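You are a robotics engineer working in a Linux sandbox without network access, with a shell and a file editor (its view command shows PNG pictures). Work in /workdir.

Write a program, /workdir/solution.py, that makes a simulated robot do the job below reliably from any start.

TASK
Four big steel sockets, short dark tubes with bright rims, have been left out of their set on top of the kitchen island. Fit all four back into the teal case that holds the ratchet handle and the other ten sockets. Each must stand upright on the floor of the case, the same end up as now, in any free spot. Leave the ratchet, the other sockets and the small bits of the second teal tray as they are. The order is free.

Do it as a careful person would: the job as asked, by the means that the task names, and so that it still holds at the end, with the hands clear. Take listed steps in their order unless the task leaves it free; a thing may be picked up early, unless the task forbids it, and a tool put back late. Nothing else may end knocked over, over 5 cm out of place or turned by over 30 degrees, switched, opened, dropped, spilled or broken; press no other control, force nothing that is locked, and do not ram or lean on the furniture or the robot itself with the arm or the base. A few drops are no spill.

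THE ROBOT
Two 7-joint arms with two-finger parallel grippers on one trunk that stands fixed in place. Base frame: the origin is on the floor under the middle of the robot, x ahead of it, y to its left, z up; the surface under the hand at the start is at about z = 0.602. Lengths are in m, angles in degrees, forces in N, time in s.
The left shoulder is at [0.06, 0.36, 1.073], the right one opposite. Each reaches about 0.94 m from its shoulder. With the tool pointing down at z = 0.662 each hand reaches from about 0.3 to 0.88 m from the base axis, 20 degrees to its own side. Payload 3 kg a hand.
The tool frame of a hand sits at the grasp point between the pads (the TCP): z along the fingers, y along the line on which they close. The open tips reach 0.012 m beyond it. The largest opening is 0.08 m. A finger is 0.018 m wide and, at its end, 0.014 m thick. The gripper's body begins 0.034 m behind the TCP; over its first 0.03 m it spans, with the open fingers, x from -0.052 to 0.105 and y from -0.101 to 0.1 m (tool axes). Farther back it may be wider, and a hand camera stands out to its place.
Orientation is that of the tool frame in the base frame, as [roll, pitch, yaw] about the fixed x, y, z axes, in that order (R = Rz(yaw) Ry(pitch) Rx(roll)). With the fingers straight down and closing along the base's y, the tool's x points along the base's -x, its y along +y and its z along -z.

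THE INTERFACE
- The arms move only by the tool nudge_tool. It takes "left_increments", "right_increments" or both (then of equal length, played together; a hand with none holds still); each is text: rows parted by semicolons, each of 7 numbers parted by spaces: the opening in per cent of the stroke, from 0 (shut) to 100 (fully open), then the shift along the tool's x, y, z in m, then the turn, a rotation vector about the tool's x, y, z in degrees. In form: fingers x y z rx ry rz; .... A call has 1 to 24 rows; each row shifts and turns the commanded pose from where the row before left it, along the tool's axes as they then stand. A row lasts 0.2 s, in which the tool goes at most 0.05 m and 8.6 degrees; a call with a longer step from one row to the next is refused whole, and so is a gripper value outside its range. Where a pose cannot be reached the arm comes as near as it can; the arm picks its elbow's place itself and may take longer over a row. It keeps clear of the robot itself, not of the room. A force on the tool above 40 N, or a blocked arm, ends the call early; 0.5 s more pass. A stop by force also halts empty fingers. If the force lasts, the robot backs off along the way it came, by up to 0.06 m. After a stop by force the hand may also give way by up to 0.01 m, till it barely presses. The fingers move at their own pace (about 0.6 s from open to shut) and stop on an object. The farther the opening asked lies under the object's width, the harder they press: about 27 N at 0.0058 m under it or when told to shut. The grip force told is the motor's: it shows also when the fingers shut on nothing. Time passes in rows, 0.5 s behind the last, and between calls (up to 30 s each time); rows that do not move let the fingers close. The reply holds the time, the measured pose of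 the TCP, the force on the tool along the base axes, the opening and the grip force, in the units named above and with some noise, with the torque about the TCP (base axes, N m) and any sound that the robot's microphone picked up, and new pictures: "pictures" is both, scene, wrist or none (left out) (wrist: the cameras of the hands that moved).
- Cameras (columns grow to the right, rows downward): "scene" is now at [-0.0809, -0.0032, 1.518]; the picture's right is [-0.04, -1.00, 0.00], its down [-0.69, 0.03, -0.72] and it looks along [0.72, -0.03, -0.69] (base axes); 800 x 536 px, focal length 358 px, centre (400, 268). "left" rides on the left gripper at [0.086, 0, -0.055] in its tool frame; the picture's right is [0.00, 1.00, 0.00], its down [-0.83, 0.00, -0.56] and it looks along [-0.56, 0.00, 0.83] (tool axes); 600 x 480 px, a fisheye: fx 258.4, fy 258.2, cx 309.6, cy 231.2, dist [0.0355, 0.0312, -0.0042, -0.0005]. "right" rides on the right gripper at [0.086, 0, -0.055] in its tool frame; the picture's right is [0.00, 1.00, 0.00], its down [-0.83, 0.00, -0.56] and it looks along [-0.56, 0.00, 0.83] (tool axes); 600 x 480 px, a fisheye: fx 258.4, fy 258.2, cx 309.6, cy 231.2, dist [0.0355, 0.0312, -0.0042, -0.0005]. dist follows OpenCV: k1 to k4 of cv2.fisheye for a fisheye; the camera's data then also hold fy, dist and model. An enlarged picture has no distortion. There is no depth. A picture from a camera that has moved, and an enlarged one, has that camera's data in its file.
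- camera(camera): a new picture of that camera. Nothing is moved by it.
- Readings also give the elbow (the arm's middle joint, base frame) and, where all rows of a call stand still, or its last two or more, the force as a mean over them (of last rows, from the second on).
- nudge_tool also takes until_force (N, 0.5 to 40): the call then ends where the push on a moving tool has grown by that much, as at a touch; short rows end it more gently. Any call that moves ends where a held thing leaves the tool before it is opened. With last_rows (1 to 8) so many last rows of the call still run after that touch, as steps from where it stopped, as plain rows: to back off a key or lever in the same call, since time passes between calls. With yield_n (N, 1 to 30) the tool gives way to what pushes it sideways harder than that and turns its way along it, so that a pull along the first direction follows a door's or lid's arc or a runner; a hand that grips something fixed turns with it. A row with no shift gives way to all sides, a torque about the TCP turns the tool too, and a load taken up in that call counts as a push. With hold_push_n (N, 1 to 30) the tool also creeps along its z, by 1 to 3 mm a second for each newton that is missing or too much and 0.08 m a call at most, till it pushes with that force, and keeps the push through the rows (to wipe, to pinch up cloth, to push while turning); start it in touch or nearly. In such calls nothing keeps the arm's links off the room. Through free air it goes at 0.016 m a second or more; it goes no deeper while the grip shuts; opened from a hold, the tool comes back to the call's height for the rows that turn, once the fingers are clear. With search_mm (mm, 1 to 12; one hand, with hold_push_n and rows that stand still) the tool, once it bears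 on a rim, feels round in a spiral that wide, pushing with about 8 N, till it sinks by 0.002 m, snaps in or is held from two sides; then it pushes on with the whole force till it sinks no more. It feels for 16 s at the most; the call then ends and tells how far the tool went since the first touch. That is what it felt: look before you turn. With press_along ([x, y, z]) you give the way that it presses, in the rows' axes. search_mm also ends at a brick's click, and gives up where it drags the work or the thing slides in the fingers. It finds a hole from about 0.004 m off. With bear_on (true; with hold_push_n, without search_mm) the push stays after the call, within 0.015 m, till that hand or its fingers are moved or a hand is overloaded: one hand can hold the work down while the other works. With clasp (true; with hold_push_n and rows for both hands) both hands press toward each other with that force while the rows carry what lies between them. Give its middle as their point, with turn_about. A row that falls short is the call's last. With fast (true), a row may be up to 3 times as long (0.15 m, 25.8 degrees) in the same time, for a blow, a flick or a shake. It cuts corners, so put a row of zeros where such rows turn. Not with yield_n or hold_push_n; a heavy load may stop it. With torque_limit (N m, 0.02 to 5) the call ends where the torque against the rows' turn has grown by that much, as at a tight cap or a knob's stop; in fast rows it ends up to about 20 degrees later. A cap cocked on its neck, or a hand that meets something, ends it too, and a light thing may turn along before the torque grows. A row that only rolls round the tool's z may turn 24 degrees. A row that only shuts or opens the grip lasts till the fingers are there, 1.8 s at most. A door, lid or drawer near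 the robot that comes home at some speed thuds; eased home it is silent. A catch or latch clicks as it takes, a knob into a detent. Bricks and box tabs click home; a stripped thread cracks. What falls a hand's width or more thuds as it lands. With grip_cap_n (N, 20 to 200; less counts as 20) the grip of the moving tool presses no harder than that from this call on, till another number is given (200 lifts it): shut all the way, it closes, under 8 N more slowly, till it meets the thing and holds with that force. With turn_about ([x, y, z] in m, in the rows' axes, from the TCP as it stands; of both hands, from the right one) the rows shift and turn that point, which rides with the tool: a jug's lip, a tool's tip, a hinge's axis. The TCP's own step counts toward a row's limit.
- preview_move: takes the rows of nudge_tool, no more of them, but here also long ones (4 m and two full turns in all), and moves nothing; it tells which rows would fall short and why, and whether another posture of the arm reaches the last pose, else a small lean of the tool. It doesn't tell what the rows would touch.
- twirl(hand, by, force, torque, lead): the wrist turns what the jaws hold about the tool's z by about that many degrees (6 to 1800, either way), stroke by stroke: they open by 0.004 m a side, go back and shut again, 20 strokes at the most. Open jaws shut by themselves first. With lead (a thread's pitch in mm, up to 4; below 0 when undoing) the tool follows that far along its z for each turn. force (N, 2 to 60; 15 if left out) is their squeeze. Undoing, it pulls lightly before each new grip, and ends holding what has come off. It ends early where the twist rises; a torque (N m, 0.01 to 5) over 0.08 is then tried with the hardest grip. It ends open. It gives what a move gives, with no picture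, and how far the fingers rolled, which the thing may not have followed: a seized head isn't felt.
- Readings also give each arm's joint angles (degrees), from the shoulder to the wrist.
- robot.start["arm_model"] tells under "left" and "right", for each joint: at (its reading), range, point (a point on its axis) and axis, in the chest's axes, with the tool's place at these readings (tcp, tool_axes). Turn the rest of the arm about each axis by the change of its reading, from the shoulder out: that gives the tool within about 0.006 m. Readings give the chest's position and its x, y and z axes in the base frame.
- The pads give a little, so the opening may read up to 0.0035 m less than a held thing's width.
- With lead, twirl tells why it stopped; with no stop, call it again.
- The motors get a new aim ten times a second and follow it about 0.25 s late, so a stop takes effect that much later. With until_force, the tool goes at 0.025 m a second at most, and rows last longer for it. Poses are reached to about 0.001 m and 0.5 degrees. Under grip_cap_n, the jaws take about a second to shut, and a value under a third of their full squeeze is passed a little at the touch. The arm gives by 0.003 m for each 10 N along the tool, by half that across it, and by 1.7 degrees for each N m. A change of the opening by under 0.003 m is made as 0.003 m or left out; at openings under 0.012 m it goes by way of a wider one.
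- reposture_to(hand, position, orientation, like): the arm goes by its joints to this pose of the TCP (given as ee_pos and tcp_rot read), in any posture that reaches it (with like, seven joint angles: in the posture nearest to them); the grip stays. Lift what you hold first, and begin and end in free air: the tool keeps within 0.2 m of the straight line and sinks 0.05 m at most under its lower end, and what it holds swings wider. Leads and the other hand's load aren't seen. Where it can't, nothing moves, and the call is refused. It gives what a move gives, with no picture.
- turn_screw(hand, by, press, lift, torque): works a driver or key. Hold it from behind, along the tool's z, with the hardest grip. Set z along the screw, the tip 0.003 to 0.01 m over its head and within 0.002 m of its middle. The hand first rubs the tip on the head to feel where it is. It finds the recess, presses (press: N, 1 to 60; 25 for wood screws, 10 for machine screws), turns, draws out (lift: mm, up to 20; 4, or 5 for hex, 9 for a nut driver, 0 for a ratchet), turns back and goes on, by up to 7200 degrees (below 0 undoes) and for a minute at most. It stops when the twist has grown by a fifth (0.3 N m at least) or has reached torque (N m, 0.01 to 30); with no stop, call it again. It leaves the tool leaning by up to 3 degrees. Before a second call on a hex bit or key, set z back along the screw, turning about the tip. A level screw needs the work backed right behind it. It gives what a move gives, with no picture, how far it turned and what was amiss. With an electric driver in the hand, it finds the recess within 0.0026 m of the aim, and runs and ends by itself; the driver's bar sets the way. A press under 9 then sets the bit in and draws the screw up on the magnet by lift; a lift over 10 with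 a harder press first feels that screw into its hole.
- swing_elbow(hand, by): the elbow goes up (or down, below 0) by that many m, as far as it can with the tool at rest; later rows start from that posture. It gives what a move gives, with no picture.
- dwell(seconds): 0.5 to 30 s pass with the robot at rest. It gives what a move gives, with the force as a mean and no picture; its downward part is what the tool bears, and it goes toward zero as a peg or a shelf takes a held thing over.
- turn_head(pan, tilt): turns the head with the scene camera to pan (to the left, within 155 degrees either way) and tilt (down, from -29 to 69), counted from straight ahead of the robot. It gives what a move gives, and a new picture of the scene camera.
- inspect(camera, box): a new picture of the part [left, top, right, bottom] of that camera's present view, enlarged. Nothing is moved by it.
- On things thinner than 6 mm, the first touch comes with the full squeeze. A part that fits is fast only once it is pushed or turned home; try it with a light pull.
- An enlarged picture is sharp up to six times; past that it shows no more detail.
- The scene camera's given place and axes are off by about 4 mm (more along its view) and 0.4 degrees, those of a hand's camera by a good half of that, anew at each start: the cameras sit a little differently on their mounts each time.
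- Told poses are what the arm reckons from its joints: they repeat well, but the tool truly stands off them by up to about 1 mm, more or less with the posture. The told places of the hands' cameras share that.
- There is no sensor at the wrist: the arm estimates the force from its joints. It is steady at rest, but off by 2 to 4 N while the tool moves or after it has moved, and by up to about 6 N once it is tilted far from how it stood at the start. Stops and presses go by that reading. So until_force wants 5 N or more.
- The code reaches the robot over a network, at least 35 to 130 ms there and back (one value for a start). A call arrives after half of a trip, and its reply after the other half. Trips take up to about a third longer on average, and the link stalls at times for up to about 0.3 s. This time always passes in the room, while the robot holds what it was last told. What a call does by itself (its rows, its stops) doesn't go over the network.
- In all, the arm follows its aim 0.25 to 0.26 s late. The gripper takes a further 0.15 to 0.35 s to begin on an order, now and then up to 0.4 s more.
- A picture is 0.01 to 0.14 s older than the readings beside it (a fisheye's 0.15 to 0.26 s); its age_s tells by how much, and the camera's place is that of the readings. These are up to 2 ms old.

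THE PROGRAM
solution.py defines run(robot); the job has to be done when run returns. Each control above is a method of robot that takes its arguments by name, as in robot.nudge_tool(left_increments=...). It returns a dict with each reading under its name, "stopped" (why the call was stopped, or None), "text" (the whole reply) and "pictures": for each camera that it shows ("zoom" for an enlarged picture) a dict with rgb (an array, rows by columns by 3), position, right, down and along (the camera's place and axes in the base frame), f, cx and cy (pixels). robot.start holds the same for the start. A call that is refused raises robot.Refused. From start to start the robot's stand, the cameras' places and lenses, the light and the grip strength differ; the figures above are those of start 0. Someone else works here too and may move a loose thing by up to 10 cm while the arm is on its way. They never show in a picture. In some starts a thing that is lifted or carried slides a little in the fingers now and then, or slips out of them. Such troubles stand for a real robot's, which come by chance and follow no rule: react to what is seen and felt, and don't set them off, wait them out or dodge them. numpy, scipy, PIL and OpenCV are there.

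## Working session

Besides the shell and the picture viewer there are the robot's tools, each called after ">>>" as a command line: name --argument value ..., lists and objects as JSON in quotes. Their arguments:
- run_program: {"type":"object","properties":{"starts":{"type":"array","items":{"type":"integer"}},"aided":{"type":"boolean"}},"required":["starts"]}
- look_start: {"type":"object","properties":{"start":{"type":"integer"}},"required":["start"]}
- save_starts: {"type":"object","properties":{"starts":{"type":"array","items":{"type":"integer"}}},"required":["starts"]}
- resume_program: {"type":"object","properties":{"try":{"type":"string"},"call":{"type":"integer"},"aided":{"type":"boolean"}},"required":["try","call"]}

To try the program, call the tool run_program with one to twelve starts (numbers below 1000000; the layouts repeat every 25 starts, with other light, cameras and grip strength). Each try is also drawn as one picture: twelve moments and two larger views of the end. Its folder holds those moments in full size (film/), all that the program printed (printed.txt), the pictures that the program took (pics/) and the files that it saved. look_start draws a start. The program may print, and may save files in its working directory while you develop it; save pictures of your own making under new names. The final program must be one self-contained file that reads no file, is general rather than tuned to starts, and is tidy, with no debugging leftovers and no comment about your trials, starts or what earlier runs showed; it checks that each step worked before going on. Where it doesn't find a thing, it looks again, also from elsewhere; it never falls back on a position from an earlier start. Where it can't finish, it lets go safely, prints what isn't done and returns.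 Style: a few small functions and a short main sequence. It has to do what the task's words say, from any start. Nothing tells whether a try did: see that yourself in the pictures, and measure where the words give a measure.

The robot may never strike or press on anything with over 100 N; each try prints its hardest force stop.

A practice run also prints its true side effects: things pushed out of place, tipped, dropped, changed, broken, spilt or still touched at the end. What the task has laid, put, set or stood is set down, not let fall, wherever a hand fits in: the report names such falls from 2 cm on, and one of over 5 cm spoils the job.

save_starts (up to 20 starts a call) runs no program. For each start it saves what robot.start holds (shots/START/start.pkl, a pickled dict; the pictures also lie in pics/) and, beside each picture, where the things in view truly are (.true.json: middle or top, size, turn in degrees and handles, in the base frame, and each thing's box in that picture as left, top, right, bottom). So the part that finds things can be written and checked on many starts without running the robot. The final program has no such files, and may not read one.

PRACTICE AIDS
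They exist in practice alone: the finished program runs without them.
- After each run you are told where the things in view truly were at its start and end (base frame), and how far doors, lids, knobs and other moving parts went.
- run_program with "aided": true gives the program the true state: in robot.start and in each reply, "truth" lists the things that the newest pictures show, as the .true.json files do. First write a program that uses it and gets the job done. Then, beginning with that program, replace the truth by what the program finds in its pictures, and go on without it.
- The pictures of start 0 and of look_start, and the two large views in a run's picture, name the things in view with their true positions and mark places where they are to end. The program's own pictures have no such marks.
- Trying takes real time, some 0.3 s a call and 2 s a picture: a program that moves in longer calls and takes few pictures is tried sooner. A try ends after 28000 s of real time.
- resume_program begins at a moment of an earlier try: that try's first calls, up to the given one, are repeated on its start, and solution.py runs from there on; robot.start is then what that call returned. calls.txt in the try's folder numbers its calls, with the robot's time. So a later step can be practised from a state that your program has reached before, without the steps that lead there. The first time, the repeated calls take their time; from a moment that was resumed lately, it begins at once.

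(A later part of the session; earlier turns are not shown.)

View /workdir/m0.png

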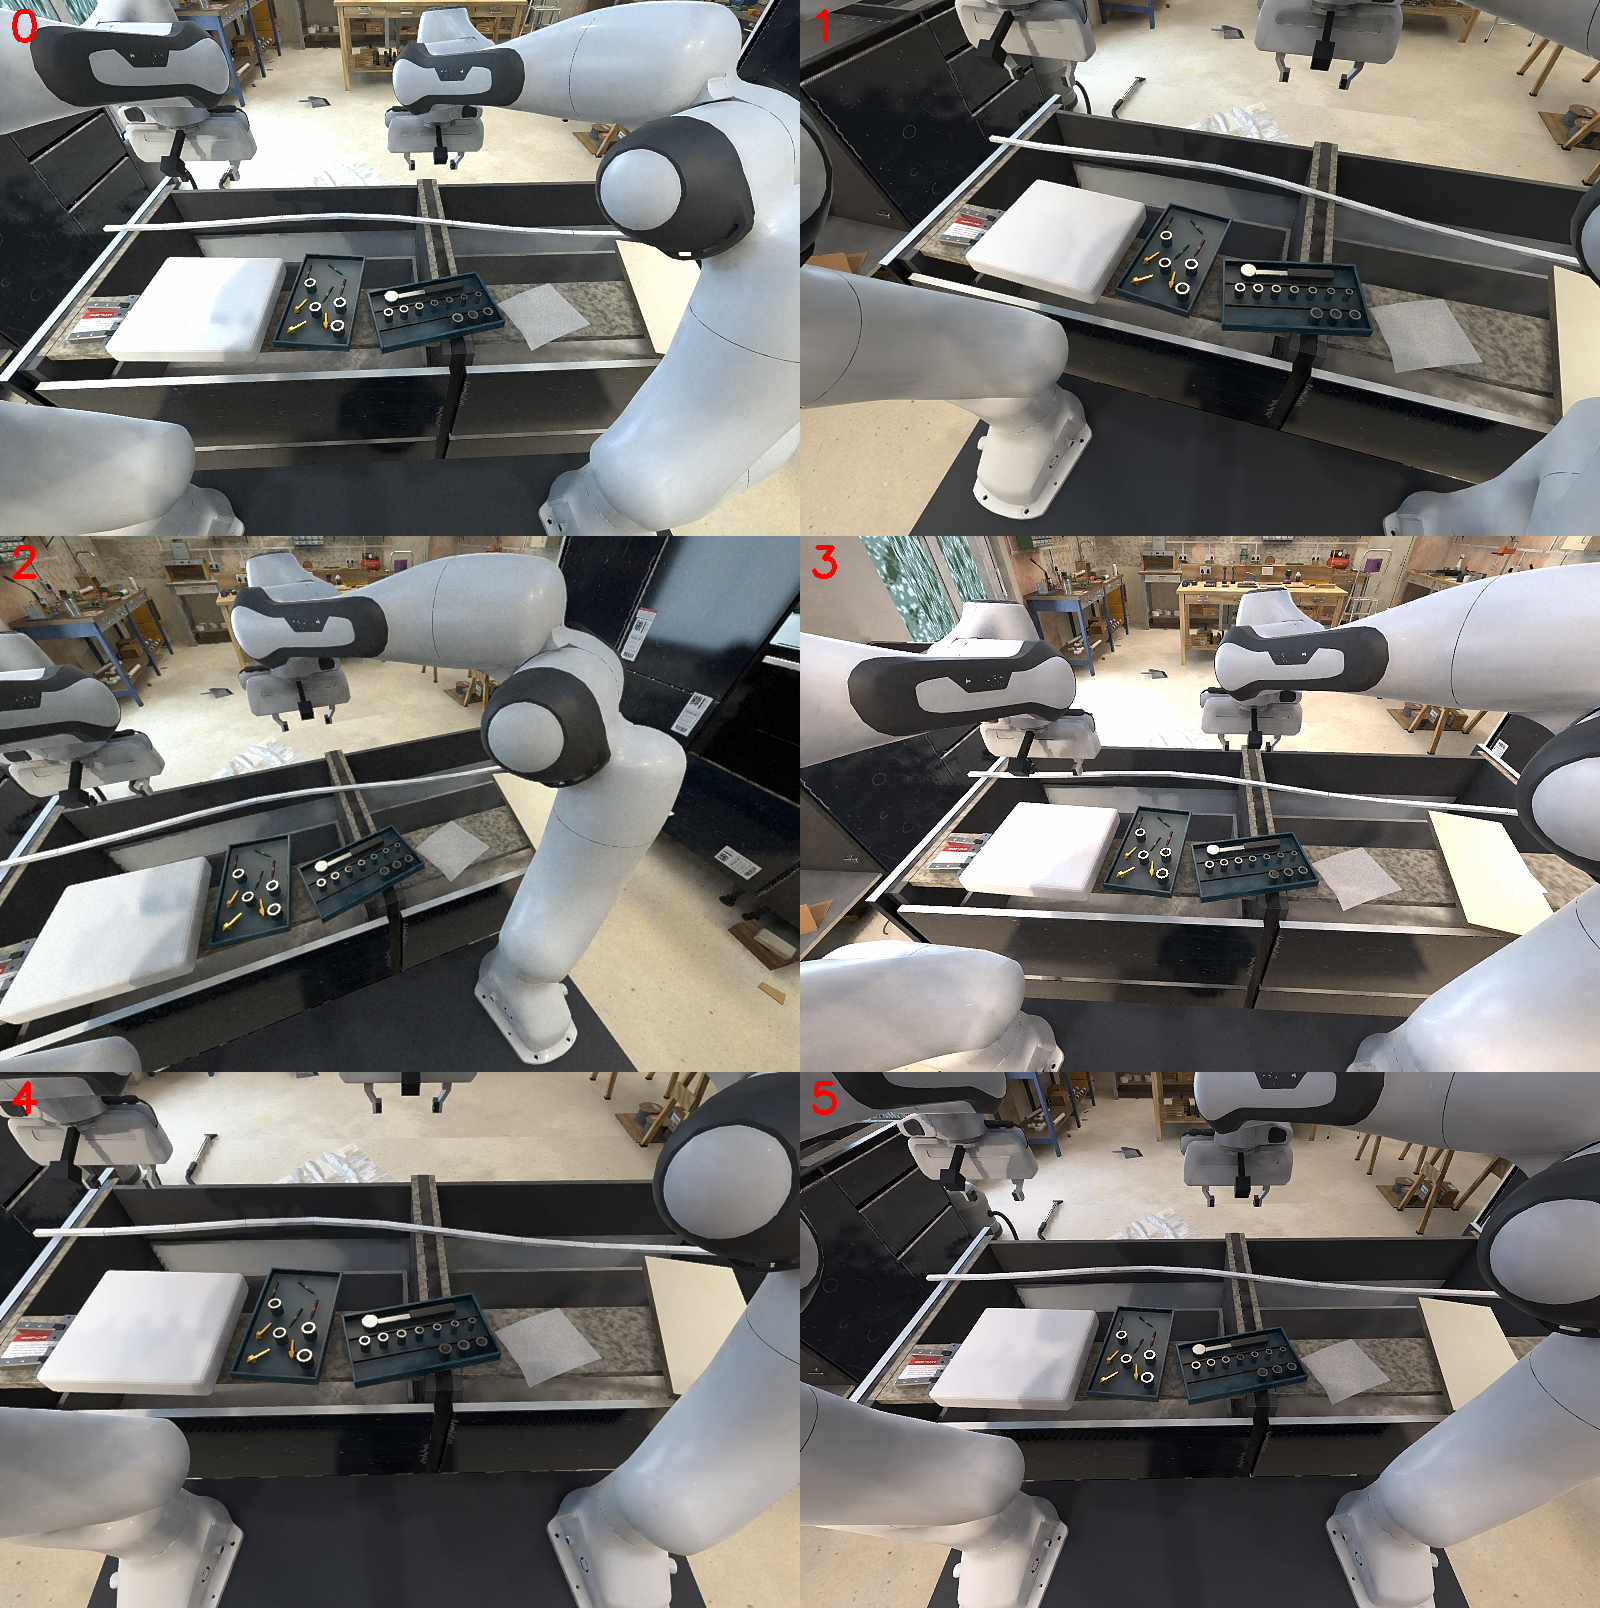

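```bash
cd /workdir; python3 - <<'E'
import json,glob,numpy as np
allt={}
for s in range(25):
    T={}
    for c in('scene','left','right'):
        for th in json.load(open(f'shots/{s}/pics/000_{c}.true.json'))['things']: T[th['name']]=th
    off=np.array(T['nineteen mm socket']['centre'])-[0.35,0.1,0.935]
    for n,th in T.items():
        p=np.array(th.get('centre',th.get('top')))-off
        allt.setdefault(n,[]).append((p.round(3).tolist(),th.get('size'),th.get('yaw'),th.get('foot_top_z')))
for n,v in sorted(allt.items()): print(n,len(v),v[0], np.ptp([a[0] for a in v],axis=0))
E
cat > solution.py <<'E'
import numpy as np
from scipy.spatial.transform import Rotation as Rot
def pose(r,h):
    return np.array(r[h+'_ee_pos']), Rot.from_euler('xyz',r[h+'_tcp_rot'],degrees=True)
def goto(robot,r,h,p,R,g=100,pictures='wrist'):
    p0,R0=pose(r,h)
    rv=(R0.inv()*R).as_rotvec(degrees=True)
    n=int(max(1,np.ceil(np.linalg.norm(p-p0)/0.04),np.ceil(np.linalg.norm(rv)/8)))
    rows=[];Rc=R0
    for i in range(n):
        d=Rc.inv().apply((p-p0)/n)
        rows.append(' '.join(f'{v:.5f}' for v in [g,*d,*(rv/n)]))
        Rc=Rc*Rot.from_rotvec(rv/n,degrees=True)
    r=robot.nudge_tool(**{h+'_increments':';'.join(rows)},pictures=pictures)
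    print(r['text'])
    return r
def down(yaw,pitch=0): return Rot.from_euler('z',yaw,degrees=True)*Rot.from_euler('y',pitch,degrees=True)*Rot.from_euler('xyz',[180,0,180],degrees=True)
def run(robot):
    r=robot.start
    z=robot.inspect(camera='scene',box=[260,230,520,380]); print(z['text'], {k:v for k,v in z['pictures']['zoom'].items() if k!='rgb'}, z['pictures']['zoom']['rgb'].shape)
    z=robot.inspect(camera='scene',box=[370,265,510,360])
    z=robot.inspect(camera='scene',box=[260,250,380,355])
    r=goto(robot,r,'right',np.array([0.45,-0.1,1.08]),down(0))
    r=goto(robot,r,'right',np.array([0.42,-0.1,1.08]),down(0,34))
    z=robot.inspect(camera='right',box=[150,100,470,360]); print(z['text'], {k:v for k,v in z['pictures']['zoom'].items() if k!='rgb'}, z['pictures']['zoom']['rgb'].shape)
    r=goto(robot,r,'right',np.array([0.42,0.1,1.08]),down(0,34))
    z=robot.inspect(camera='right',box=[150,100,470,360])
    r=goto(robot,r,'right',np.array([0.35,0.1,1.0]),down(0,0),g=50)
    z=robot.inspect(camera='right',box=[200,130,420,400])
E
```

```text
bit tray 7 ([0.445, 0.138, 0.927], [0.26, 0.15, 0.02], 174.0, [0.917, 0.937]) [0. 0. 0.]
countersink 18 ([0.418, 0.186, 0.93], [0.046, 0.017, 0.017], 156.0, [0.922, 0.939]) [0.056 0.058 0.   ]
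cross driver bit 10 ([0.472, 0.1, 0.926], [0.05, 0.007, 0.007], 172.0, [0.922, 0.929]) [0. 0. 0.]
cup hinge 5 ([0.36, 0.578, 0.926], [0.103, 0.062, 0.018], 94.0, [0.917, 0.935]) [0.076 0.01  0.   ]
eight mm socket 20 ([0.407, -0.13, 0.935], [0.015, 0.015, 0.026], 102.0, [0.922, 0.948]) [0.    0.001 0.   ]
eighteen mm socket 25 ([0.41, 0.1, 0.935], [0.025, 0.025, 0.026], 90.0, [0.922, 0.948]) [0. 0. 0.]
eleven mm socket 9 ([0.386, -0.034, 0.935], [0.018, 0.018, 0.026], 102.0, [0.922, 0.948]) [0. 0. 0.]
fifteen mm socket 2 ([0.359, -0.141, 0.935], [0.022, 0.022, 0.026], 102.0, [0.922, 0.948]) [0. 0. 0.]
fourteen mm socket 2 ([0.366, -0.173, 0.935], [0.021, 0.021, 0.026], 102.0, [0.922, 0.948]) [0. 0. 0.]
inside of the socket set case 25 ([0.4, -0.097, 0.922], [0.24, 0.132], 102.0, None) [0. 0. 0.]
nine mm socket 21 ([0.4, -0.098, 0.935], [0.016, 0.016, 0.026], 102.0, [0.922, 0.948]) [0. 0. 0.]
nineteen mm socket 25 ([0.35, 0.1, 0.935], [0.026, 0.026, 0.026], 90.0, [0.922, 0.948]) [0. 0. 0.]
ratchet handle 25 ([0.446, -0.082, 0.931], [0.18, 0.03, 0.018], 102.0, [0.922, 0.94]) [0. 0. 0.]
seven mm socket 18 ([0.414, -0.163, 0.935], [0.014, 0.014, 0.026], 102.0, [0.922, 0.948]) [0. 0. 0.]
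seventeen mm socket 25 ([0.47, 0.17, 0.935], [0.024, 0.024, 0.026], 90.0, [0.922, 0.948]) [0. 0. 0.]
six mm socket 15 ([0.421, -0.195, 0.935], [0.013, 0.013, 0.026], 102.0, [0.922, 0.948]) [0. 0. 0.]
sixteen mm socket 25 ([0.4, 0.15, 0.935], [0.023, 0.023, 0.026], 90.0, [0.922, 0.948]) [0. 0. 0.]
socket set case 14 ([0.4, -0.097, 0.928], [0.26, 0.15, 0.022], 102.0, [0.917, 0.939]) [0. 0. 0.]
star driver bit 21 ([0.521, 0.185, 0.926], [0.05, 0.007, 0.007], 174.0, [0.922, 0.929]) [0.079 0.064 0.   ]
ten mm socket 16 ([0.393, -0.066, 0.935], [0.017, 0.017, 0.026], 102.0, [0.922, 0.948]) [0. 0. 0.]
thirteen mm socket 1 ([0.373, -0.205, 0.935], [0.02, 0.02, 0.026], 102.0, [0.922, 0.948]) [0. 0. 0.]
twelve mm socket 3 ([0.38, -0.001, 0.935], [0.019, 0.019, 0.026], 102.0, [0.922, 0.948]) [0. 0. 0.]
white packing foam block 20 ([0.42, 0.378, 0.942], None, None, None) [0. 0. 0.]
white trim strip 18 ([0.655, -0.184, 0.922], [1.889, 0.212, 0.01], 90.0, [0.917, 0.927]) [0.    0.001 0.   ]
```

>>> run_program --starts '[0]' --aided true

```text
start 0: the program ran to its end; ended at 8 s after 10 calls; force stops 0; side effects: none; picture: runs/003_start0/film.png
truly, at the start (base frame, m): nineteen mm socket middle [0.35, 0.1, 0.935], turned 90.0 degrees; inside of the socket set case top [0.4, -0.097, 0.922], turned 102.0 degrees; eighteen mm socket middle [0.41, 0.1, 0.935], turned 90.0 degrees; seventeen mm socket middle [0.47, 0.17, 0.935], turned 90.0 degrees; sixteen mm socket middle [0.4, 0.15, 0.935], turned 90.0 degrees; white trim strip middle [0.655, -0.184, 0.922], turned 90.0 degrees; white packing foam block middle [0.42, 0.378, 0.942]; ratchet handle middle [0.446, -0.082, 0.931], turned 102.0 degrees; star driver bit middle [0.521, 0.185, 0.926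], turned 174.0 degrees; seven mm socket middle [0.414, -0.163, 0.935], turned 102.0 degrees; eight mm socket middle [0.407, -0.13, 0.935], turned 102.0 degrees; six mm socket middle [0.421, -0.195, 0.935], turned 102.0 degrees; countersink middle [0.418, 0.186, 0.93], turned 156.0 degrees; nine mm socket middle [0.4, -0.098, 0.935], turned 102.0 degrees; ten mm socket middle [0.393, -0.066, 0.935], turned 102.0 degrees; socket set case middle [0.4, -0.097, 0.928], turned 102.0 degrees
truly, at the end (base frame, m): nineteen mm socket middle [0.35, 0.1, 0.935], turned 90.0 degrees; inside of the socket set case top [0.4, -0.097, 0.922], turned 102.0 degrees; eighteen mm socket middle [0.41, 0.1, 0.935], turned 90.0 degrees; seventeen mm socket middle [0.47, 0.17, 0.935], turned 90.0 degrees; sixteen mm socket middle [0.4, 0.15, 0.935], turned 90.0 degrees; countersink middle [0.375, 0.128, 0.93], turned -173.0 degrees; countersink middle [0.362, 0.186, 0.93], turned 134.0 degrees; twelve mm socket middle [0.38, -0.001, 0.935], turned 102.0 degrees; bit tray middle [0.445, 0.138, 0.927], turned 174.0 degrees; countersink middle [0.418, 0.186, 0.93], turned 156.0 degrees; star driver bit middle [0.451, 0.133, 0.926], turned 159.0 degrees; cross driver bit middle [0.472, 0.1, 0.926], turned 172.0 degrees; eleven mm socket middle [0.386, -0.034, 0.935], turned 102.0 degrees; ten mm socket middle [0.393, -0.066, 0.935], turned 102.0 degrees; star driver bit middle [0.53, 0.121, 0.926], turned -134.0 degrees; star driver bit middle [0.521, 0.185, 0.926], turned 174.0 degrees
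width: 0.08
left_gripper_force: 0.1
left_joint angles: [-0.6, -14.3, 3.5, 118.8, 0.9, 75.5, 2.7]
left_elbow: [0.0619, 0.3552, 1.4]
right_ee_pos: [0.4204, -0.1, 1.0808]
right_tcp_rot: [179.9, -34.1, -180.0]
right_contact_force: [2.2, -1.0, 0.2]
right_torque: [0.09, 0.17, -0.06]
right_width: 0.08
right_gripper_force: 0.0
right_joint angles: [22.7, 0.4, 5.8, 115.2, 15.5, 94.9, 25.5]
right_elbow: [0.135, -0.3201, 1.388]
right joints allow a turn about the tool's z of: [90.0, -230.0]
chest position: [0.0001, -0.0, 1.0728]
chest axes: [[1.0, 0.0, 0.0], [0.0, 1.0, 0.0], [0.0, 0.0, 1.0]]
head pan, tilt: [-2.2, 43.8]
1.53 times; it has an f, cx and cy of its own {'position': array([ 0.3806, -0.1   ,  1.174 ]), 'right': array([-0.0012,  1.    ,  0.0012]), 'down': array([1.    , 0.0012, 0.0017]), 'along': array([ 0.0017,  0.0012, -1.    ]), 'f': 395.2, 'cx': 298.8, 'cy': 302.4, 'age_s': 0.233} (600, 600, 3)
time_s: 5.7
left_ee_pos: [0.5415, 0.3323, 1.1761]
left_tcp_rot: [-180.0, 0.0, -179.9]
left_contact_force: [0.7, 1.3, -0.6]
left_torque: [-0.13, -0.09, 0.16]
left_width: 0.08
left_gripper_force: 0.0
left_joint angles: [-0.6, -14.3, 3.5, 118.8, 0.9, 75.5, 2.7]
left_elbow: [0.0619, 0.3552, 1.4]
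right_ee_pos: [0.4191, 0.1003, 1.079]
right_tcp_rot: [-179.9, -34.2, 180.0]
right_contact_force: [2.6, 0.7, 1.8]
right_torque: [-0.03, 0.12, 0.0]
right_width: 0.08
right_gripper_force: 0.0
right_joint angles: [32.4, 21.9, 13.7, 88.2, 18.9, 95.0, 43.8]
right_elbow: [0.2121, -0.24, 1.336]
right joints allow a turn about the tool's z of: [80.0, -300.0]
chest position: [0.0002, 0.0002, 1.0728]
chest axes: [[1.0, 0.0001, -0.0001], [-0.0001, 1.0, -0.0001], [0.0001, 0.0001, 1.0]]
head pan, tilt: [-2.2, 43.8]
time_s: 7.4
left_ee_pos: [0.5414, 0.3317, 1.1761]
left_tcp_rot: [-180.0, 0.0, -179.9]
left_contact_force: [1.3, 0.2, -0.5]
left_torque: [-0.07, 0.06, 0.21]
left_width: 0.08
left_gripper_force: 0.1
left_joint angles: [-0.6, -14.3, 3.5, 118.8, 0.9, 75.5, 2.7]
left_elbow: [0.0619, 0.3552, 1.4]
right_ee_pos: [0.3507, 0.1003, 1.0002]
right_tcp_rot: [180.0, 0.1, 179.6]
right_contact_force: [2.6, -0.5, 1.1]
right_torque: [-0.01, 0.25, -0.04]
right_width: 0.04
right_gripper_force: 0.1
right_joint angles: [41.9, 4.2, 16.0, 124.6, -1.7, 51.3, 59.4]
right_elbow: [0.1211, -0.2749, 1.3818]
right joints allow a turn about the tool's z of: [60.0, -270.0]
chest position: [0.0001, -0.0001, 1.0728]
chest axes: [[1.0, 0.0, 0.0], [0.0, 1.0, 0.0001], [0.0, -0.0001, 1.0]]
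head pan, tilt: [-2.2, 43.8]
```

```bash
cd /workdir; ls -R runs/003_start0; cat runs/003_start0/calls.txt | cut -c1-200; head -40 runs/003_start0/printed.txt; cd runs/003_start0/pics; python3 -c "
import cv2,glob
for f in sorted(glob.glob('*.png')): print(f,cv2.imread(f).shape)"
```

```text
runs/003_start0:
calls.txt
film
film.png
pics
printed.txt
solution.py

runs/003_start0/film:
00_0s.png
01_0s.png
02_0s.png
03_6s.png
04_6s.png
05_6s.png
06_6s.png
07_6s.png
08_6s.png
09_8s.png
10_8s.png
11_8s.png

runs/003_start0/pics:
000_left.json
000_left.png
000_right.json
000_right.png
000_scene.json
000_scene.png
001_zoom.json
001_zoom.png
002_zoom.json
002_zoom.png
003_zoom.json
003_zoom.png
004_right.json
004_right.png
005_right.json
005_right.png
006_zoom.json
006_zoom.png
007_right.json
007_right.png
009_zoom.json
009_zoom.png
010_right.json
010_right.png
011_zoom.json
011_zoom.png
1 0.1 s inspect
2 0.2 s inspect
3 0.2 s inspect
4 2.0 s nudge_tool
5 3.7 s nudge_tool
6 3.8 s inspect
7 5.7 s nudge_tool
8 5.8 s inspect
9 7.4 s nudge_tool
10 7.5 s inspect
3.08 times; it has an f, cx and cy of its own {'position': array([-0.0809, -0.0032,  1.518 ]), 'right': array([-0.0382, -0.9993,  0.    ]), 'down': array([-0.691 ,  0.0264, -0.7223]), 'along': array([ 0.7218, -0.0276, -0.6915]), 'f': 1101.3, 'cx': 430.8, 'cy': 154.2, 'age_s': 0.101} (536, 800, 3)
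time_s: 2.0
left_ee_pos: [0.5417, 0.332, 1.176]
left_tcp_rot: [-180.0, 0.0, -179.9]
left_contact_force: [0.6, 0.6, -0.4]
left_torque: [-0.06, 0.02, 0.04]
left_width: 0.08
left_gripper_force: 0.0
left_joint angles: [-0.6, -14.3, 3.5, 118.7, 0.9, 75.5, 2.6]
left_elbow: [0.0619, 0.3552, 1.4]
right_ee_pos: [0.4502, -0.1004, 1.0797]
right_tcp_rot: [-180.0, 0.2, -179.9]
right_contact_force: [3.1, -1.3, 1.5]
right_torque: [0.08, 0.35, -0.04]
right_width: 0.08
right_gripper_force: 0.1
right_joint angles: [23.7, -14.2, 9.4, 132.9, 2.5, 61.0, 31.6]
right_elbow: [0.0559, -0.3469, 1.3992]
right joints allow a turn about the tool's z of: [90.0, -250.0]
chest position: [0.0003, -0.0, 1.0728]
chest axes: [[1.0, 0.0, -0.0002], [0.0, 1.0, 0.0], [0.0002, 0.0, 1.0]]
head pan, tilt: [-2.2, 43.8]
time_s: 3.7
left_ee_pos: [0.5414, 0.332, 1.1761]
left_tcp_rot: [-180.0, 0.0, -179.9]
left_contact_force: [0.5, 1.5, -0.4]
left_torque: [-0.19, 0.01, -0.07]
left_width: 0.08
left_gripper_force: 0.1
left_joint angles: [-0.6, -14.3, 3.5, 118.8, 0.9, 75.5, 2.7]
left_elbow: [0.0619, 0.3552, 1.4]
right_ee_pos: [0.4204, -0.1, 1.0808]
right_tcp_rot: [179.9, -34.1, -180.0]
right_contact_force: [2.2, -1.0, 0.2]
right_torque: [0.09, 0.17, -0.06]
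right_width: 0.08
right_gripper_force: 0.0
right_joint angles: [22.7, 0.4, 5.8, 115.2, 15.5, 94.9, 25.5]
right_elbow: [0.135, -0.3201, 1.388]
right joints allow a turn about the tool's z of: [90.0, -230.0]
000_left.png (480, 600, 3)
000_right.png (480, 600, 3)
000_scene.png (536, 800, 3)
001_zoom.png (536, 800, 3)
002_zoom.png (536, 800, 3)
003_zoom.png (536, 800, 3)
004_right.png (480, 600, 3)
005_right.png (480, 600, 3)
006_zoom.png (600, 600, 3)
007_right.png (480, 600, 3)
009_zoom.png (600, 600, 3)
010_right.png (480, 600, 3)
011_zoom.png (600, 600, 3)
```

```bash
cd /workdir; cat > tile.py <<'E'
import cv2,sys,numpy as np
def tile(ims,out,cols=2):
    ims=[cv2.imread(f) if isinstance(f,str) else f for f in ims]
    H=max(i.shape[0] for i in ims);W=max(i.shape[1] for i in ims)
    ims=[cv2.copyMakeBorder(i,0,H-i.shape[0],0,W-i.shape[1],0) for i in ims]
    while len(ims)%cols: ims.append(ims[0]*0)
    cv2.imwrite(out,np.vstack([np.hstack(ims[i:i+cols]) for i in range(0,len(ims),cols)]))
if __name__=='__main__': tile(sys.argv[3:],sys.argv[1],int(sys.argv[2]))
E
P=runs/003_start0/pics; python3 tile.py a.png 2 $P/002_zoom.png $P/003_zoom.png; python3 tile.py b.png 3 $P/004_right.png $P/005_right.png $P/006_zoom.png $P/009_zoom.png $P/010_right.png $P/011_zoom.png
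```

```text
(no output)
```

View /workdir/a.png

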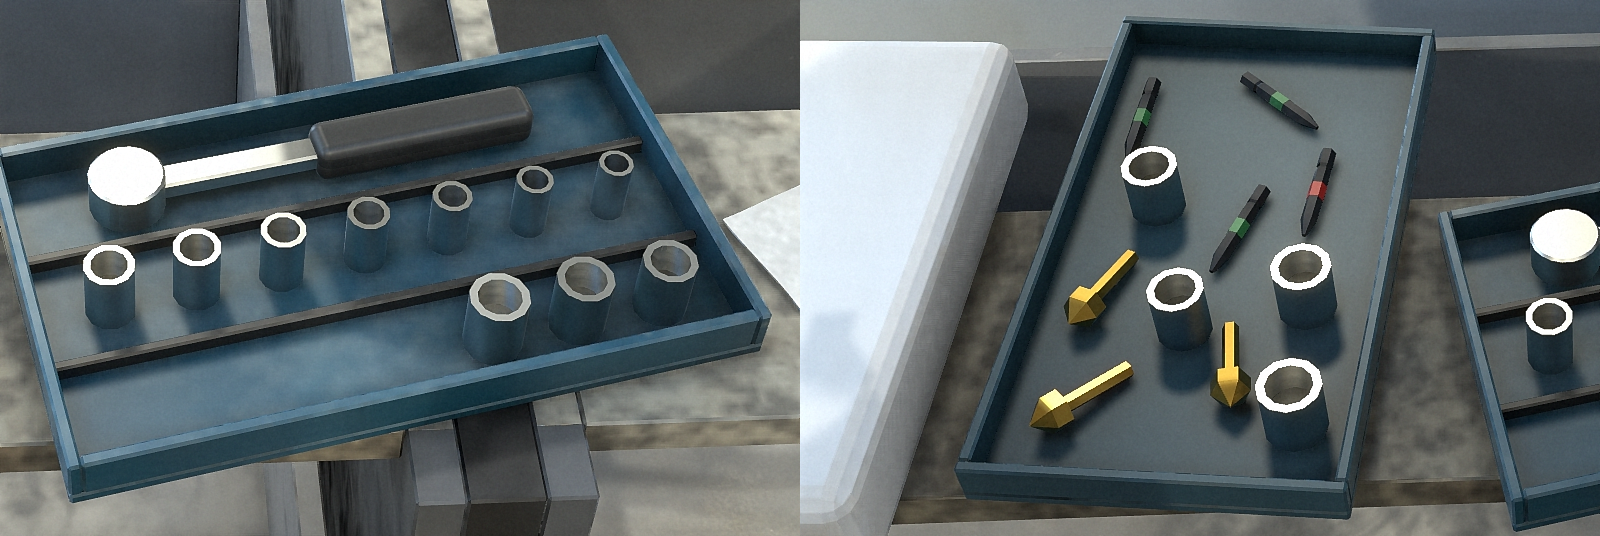

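View /workdir/b.png

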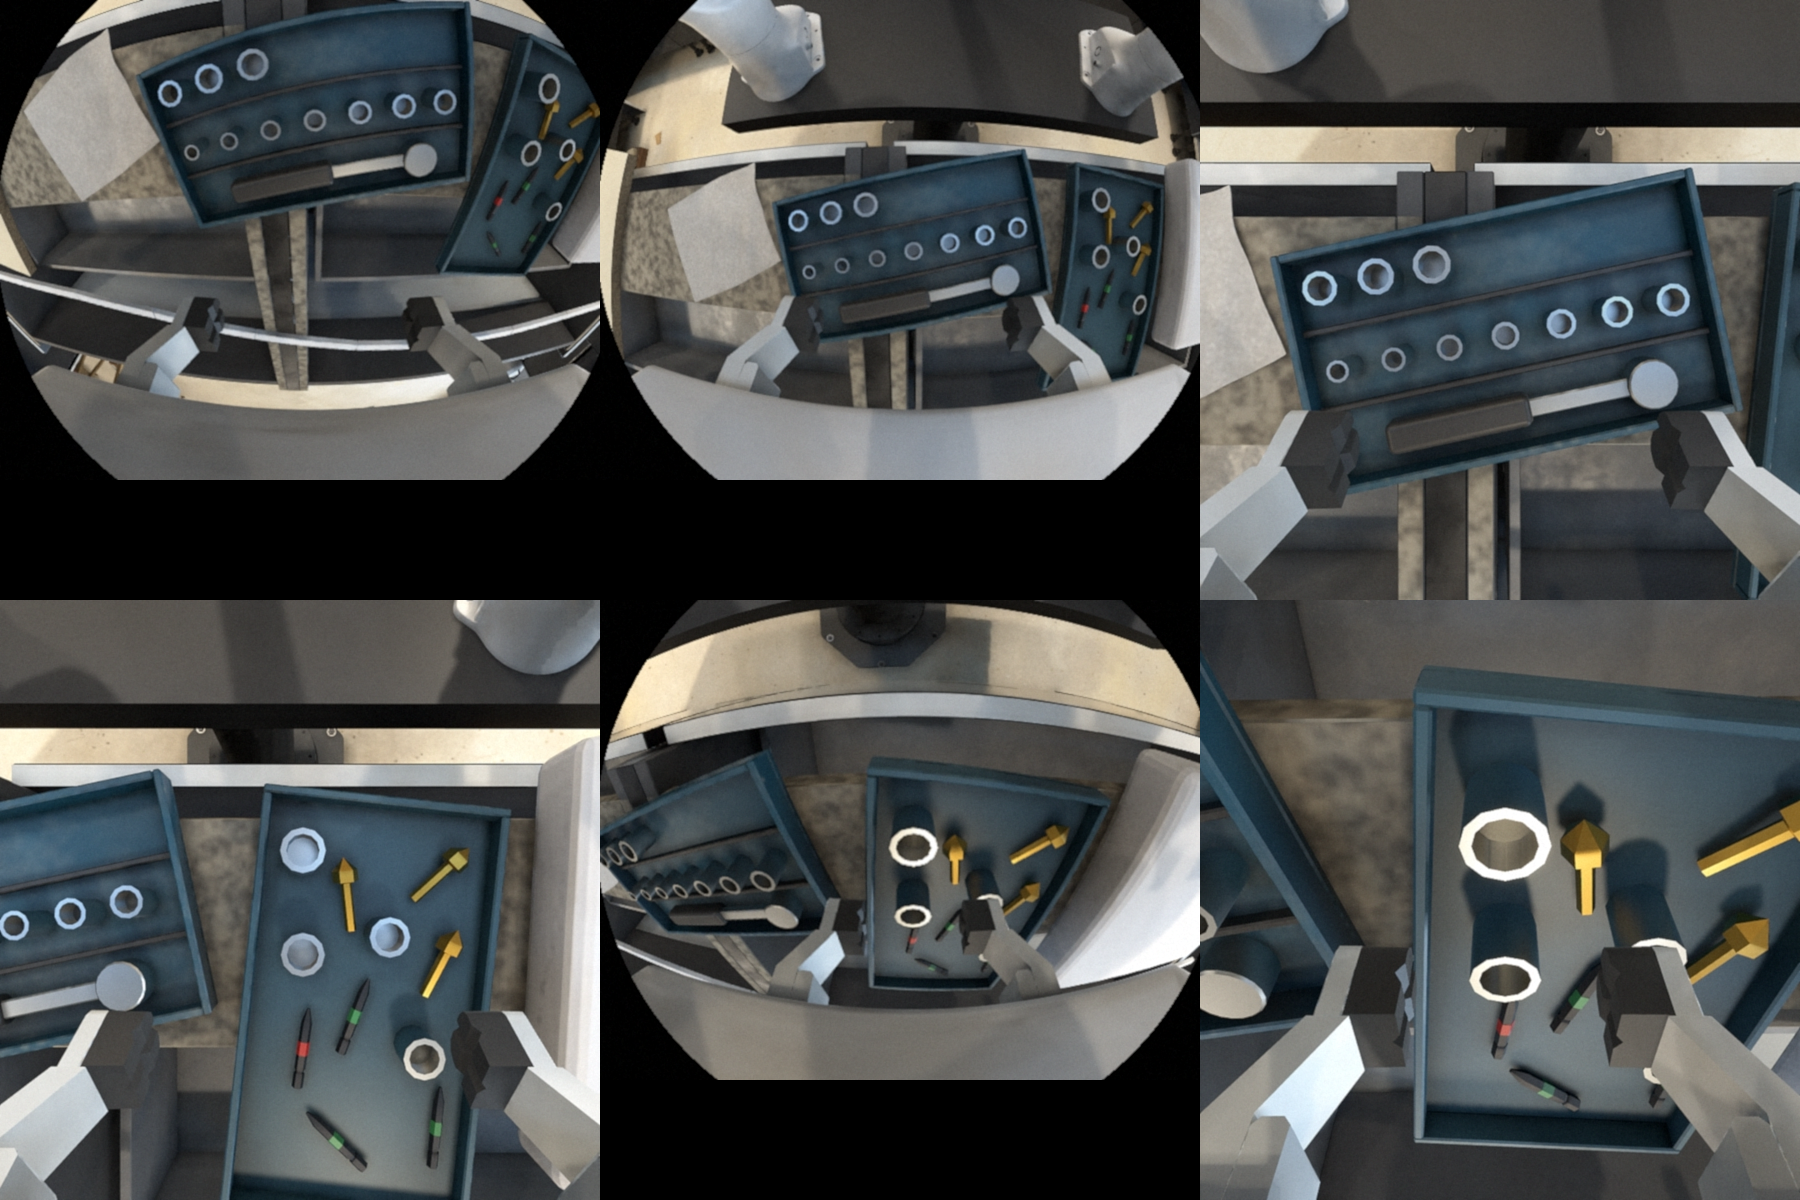

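```bash
cd /workdir; cat > solution.py <<'E'
import numpy as np
from scipy.spatial.transform import Rotation as Rot
def down(yaw,pitch=0): return Rot.from_euler('z',yaw,degrees=True)*Rot.from_euler('y',pitch,degrees=True)*Rot.from_euler('xyz',[180,0,180],degrees=True)
class Arm:
    def __init__(s,robot,h):
        s.robot=robot;s.h=h;s.r=robot.start;s.g=100
    def pose(s): return np.array(s.r[s.h+'_ee_pos']), Rot.from_euler('xyz',s.r[s.h+'_tcp_rot'],degrees=True)
    def go(s,p=None,R=None,g=None,step=0.04,tag='',**kw):
        p0,R0=s.pose()
        p=p0 if p is None else np.array(p); R=R0 if R is None else R
        if g is not None: s.g=g
        rv=(R0.inv()*R).as_rotvec(degrees=True)
        n=int(min(24,max(1,np.ceil(np.linalg.norm(p-p0)/step),np.ceil(np.linalg.norm(rv)/8))))
        rows=[];Rc=R0
        for i in range(n):
            d=Rc.inv().apply((p-p0)/n)
            rows.append(' '.join(f'{v:.5f}' for v in [s.g,*d,*(rv/n)]))
            Rc=Rc*Rot.from_rotvec(rv/n,degrees=True)
        r=s.r=s.robot.nudge_tool(**{s.h+'_increments':';'.join(rows)},**kw)
        h=s.h
        print(tag,r['time_s'],'aim',p.round(4),r[h+'_ee_pos'],r[h+'_tcp_rot'],'F',r[h+'_contact_force'],'w',r[h+'_width'],r[h+'_gripper_force'],r['stopped'],[l for l in r['text'].split('\n') if not l.startswith(('left','right','chest','head','time'))])
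        return r
def truth(r): 
    t=r['truth']
    t=t['things'] if isinstance(t,dict) else t
    return {x['name']:x for x in t}
def run(robot):
    T=truth(robot.start)
    L=Arm(robot,'left');Rr=Arm(robot,'right')
    Rr.go([0.45,-0.42,1.2])
    c=T['inside of the socket set case'];a=np.radians(c['yaw']);u=np.array([np.cos(a),np.sin(a),0]);v=np.array([-np.sin(a),np.cos(a),0])
    yaw=c['yaw']-180
    R=down(yaw)
    for i,n in enumerate(['sixteen','seventeen','eighteen','nineteen']):
        n+=' mm socket'
        p=np.array(T[n]['centre']);zg=0.9525
        L.go([p[0],p[1],1.0],R,g=50,tag='above')
        L.go([p[0],p[1],zg],R,tag='down',step=0.02)
        L.go(g=0,tag='shut')
        r=L.go([p[0],p[1],zg+0.035],R,tag='lift',step=0.02,pictures='wrist');print('   ',truth(r).get(n))
        q=np.array(c['top'])+u*(-0.003+0.0355*i)+v*0.048
        r=L.go([q[0],q[1],zg+0.035],R,tag='carry',step=0.03,pictures='wrist');print('   ',truth(r).get(n))
        r=L.go([q[0],q[1],zg-0.004],R,tag='set',step=0.02,until_force=5,pictures='wrist');print('   ',truth(r).get(n))
        L.go(g=42,tag='open')
        r=L.go([q[0],q[1],1.0],R,tag='up',step=0.02,pictures='wrist');print('   ',truth(r).get(n))
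    print(r['text'])
E
```

```text
(no output)
```

>>> run_program --starts '[0]' --aided true

```text
start 0: the program ran to its end; ended at 54 s after 33 calls; force stops 0; side effects: nut socket tipped; seventeen mm socket was let fall 4 cm into its place; picture: runs/004_start0/film.png
truly, at the start (base frame, m): nineteen mm socket middle [0.35, 0.1, 0.935], turned 90.0 degrees; inside of the socket set case top [0.4, -0.097, 0.922], turned 102.0 degrees; eighteen mm socket middle [0.41, 0.1, 0.935], turned 90.0 degrees; seventeen mm socket middle [0.47, 0.17, 0.935], turned 90.0 degrees; sixteen mm socket middle [0.4, 0.15, 0.935], turned 90.0 degrees; white trim strip middle [0.655, -0.184, 0.922], turned 90.0 degrees; white packing foam block middle [0.42, 0.378, 0.942]; ratchet handle middle [0.446, -0.082, 0.931], turned 102.0 degrees; star driver bit middle [0.521, 0.185, 0.926], turned 174.0 degrees; seven mm socket middle [0.414, -0.163, 0.935], turned 102.0 degrees; eight mm socket middle [0.407, -0.13, 0.935], turned 102.0 degrees; six mm socket middle [0.421, -0.195, 0.935], turned 102.0 degrees; countersink middle [0.418, 0.186, 0.93], turned 156.0 degrees; nine mm socket middle [0.4, -0.098, 0.935], turned 102.0 degrees; ten mm socket middle [0.393, -0.066, 0.935], turned 102.0 degrees; socket set case middle [0.4, -0.097, 0.928], turned 102.0 degrees
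truly, at the end (base frame, m): nineteen mm socket middle [0.332, -0.006, 0.935], turned 88.0 degrees; inside of the socket set case top [0.4, -0.097, 0.922], turned 102.0 degrees; eighteen mm socket middle [0.337, -0.032, 0.935], turned 89.0 degrees; seventeen mm socket middle [0.436, 0.095, 0.934], turned 159.0 degrees; sixteen mm socket middle [0.354, -0.11, 0.935], turned 90.0 degrees; twelve mm socket middle [0.38, -0.001, 0.935], turned 102.0 degrees; eleven mm socket middle [0.398, -0.043, 0.935], turned 102.0 degrees; ten mm socket middle [0.393, -0.066, 0.935], turned 102.0 degrees; nine mm socket middle [0.4, -0.098, 0.935], turned 102.0 degrees; socket set case middle [0.4, -0.097, 0.928], turned 102.0 degrees; fifteen mm socket middle [0.359, -0.141, 0.935], turned 102.0 degrees; countersink middle [0.375, 0.128, 0.93], turned -173.0 degrees; ratchet handle middle [0.446, -0.082, 0.931], turned 102.0 degrees; eight mm socket middle [0.407, -0.13, 0.935], turned 102.0 degrees; fourteen mm socket middle [0.366, -0.173, 0.935], turned 102.0 degrees; cross driver bit middle [0.471, 0.09, 0.926], turned 169.0 degrees
, 0.5] w 0.0401 0.1 None []
shut 47.6 aim [0.3504 0.0996 0.9528] [0.3504, 0.1, 0.9527] [179.9, -0.3, 101.6] F [0.8, 0.7, 0.7] w 0.0244 27.0 None []
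lift 48.6 aim [0.35   0.1    0.9875] [0.3503, 0.1002, 0.9874] [-179.9, 0.2, 102.2] F [1.7, 1.3, -2.0] w 0.024 27.1 None []
    {'name': 'nineteen mm socket', 'centre': [0.35, 0.1, 0.967], 'size': [0.026, 0.026, 0.026], 'yaw': 88.0, 'tilt': 0, 'foot_top_z': [0.954, 0.98]}
carry 50.0 aim [ 0.3315 -0.0057  0.9875] [0.3309, -0.0066, 0.9881] [-180.0, 0.0, 101.7] F [1.1, 2.2, -0.3] w 0.024 26.8 None []
    {'name': 'nineteen mm socket', 'centre': [0.331, -0.007, 0.968], 'size': [0.026, 0.026, 0.026], 'yaw': 88.0, 'tilt': 0, 'foot_top_z': [0.955, 0.981]}
set 52.3 aim [ 0.3315 -0.0057  0.9485] [0.3316, -0.0056, 0.9549] [-180.0, 0.0, 102.3] F [0.5, 1.4, 0.6] w 0.024 27.9 stopped in row 2 (left hand): the force on the tool changed by as much as was asked; the commanded pose now lies on the row's line, as far along as the tool got ["stopped in row 2 (left hand): the force on the tool changed by as much as was asked; the commanded pose now lies on the row's line, as far along as the tool got"]
    {'name': 'nineteen mm socket', 'centre': [0.332, -0.006, 0.935], 'size': [0.026, 0.026, 0.026], 'yaw': 88.0, 'tilt': 0, 'foot_top_z': [0.922, 0.948]}
open 53.3 aim [ 0.3316 -0.0056  0.9549] [0.3316, -0.0056, 0.9549] [-180.0, 0.0, 102.3] F [0.5, 1.3, 0.3] w 0.034 0.1 None []
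up 54.5 aim [ 0.3315 -0.0057  1.    ] [0.3315, -0.0049, 0.9995] [180.0, 0.1, 101.8] F [1.2, 1.4, -1.5] w 0.034 0.1 None []
    {'name': 'nineteen mm socket', 'centre': [0.332, -0.006, 0.935], 'size': [0.026, 0.026, 0.026], 'yaw': 88.0, 'tilt': 0, 'foot_top_z': [0.922, 0.948]}
time_s: 54.5
left_ee_pos: [0.3315, -0.0049, 0.9995]
left_tcp_rot: [180.0, 0.1, 101.8]
left_contact_force: [1.2, 1.4, -1.5]
left_torque: [-0.24, 0.0, 0.0]
left_width: 0.034
left_gripper_force: 0.1
left_joint angles: [29.9, -11.3, 23.3, 141.8, 6.0, 48.7, -29.4]
left_elbow: [0.0539, 0.326, 1.3978]
right_ee_pos: [0.4511, -0.42, 1.2]
right_tcp_rot: [-180.0, 0.0, -179.9]
right_contact_force: [2.6, 0.3, 1.3]
right_torque: [-0.11, 0.27, -0.09]
right_width: 0.08
right_gripper_force: 0.1
right_joint angles: [5.1, -30.4, -10.8, 129.1, -5.6, 80.9, -3.5]
right_elbow: [-0.028, -0.3841, 1.387]
left joints allow a turn about the tool's z of: [180.0, -150.0]
chest position: [0.0002, -0.0001, 1.0728]
chest axes: [[1.0, 0.0, -0.0001], [0.0, 1.0, 0.0001], [0.0001, -0.0001, 1.0]]
head pan, tilt: [-2.2, 43.8]
```

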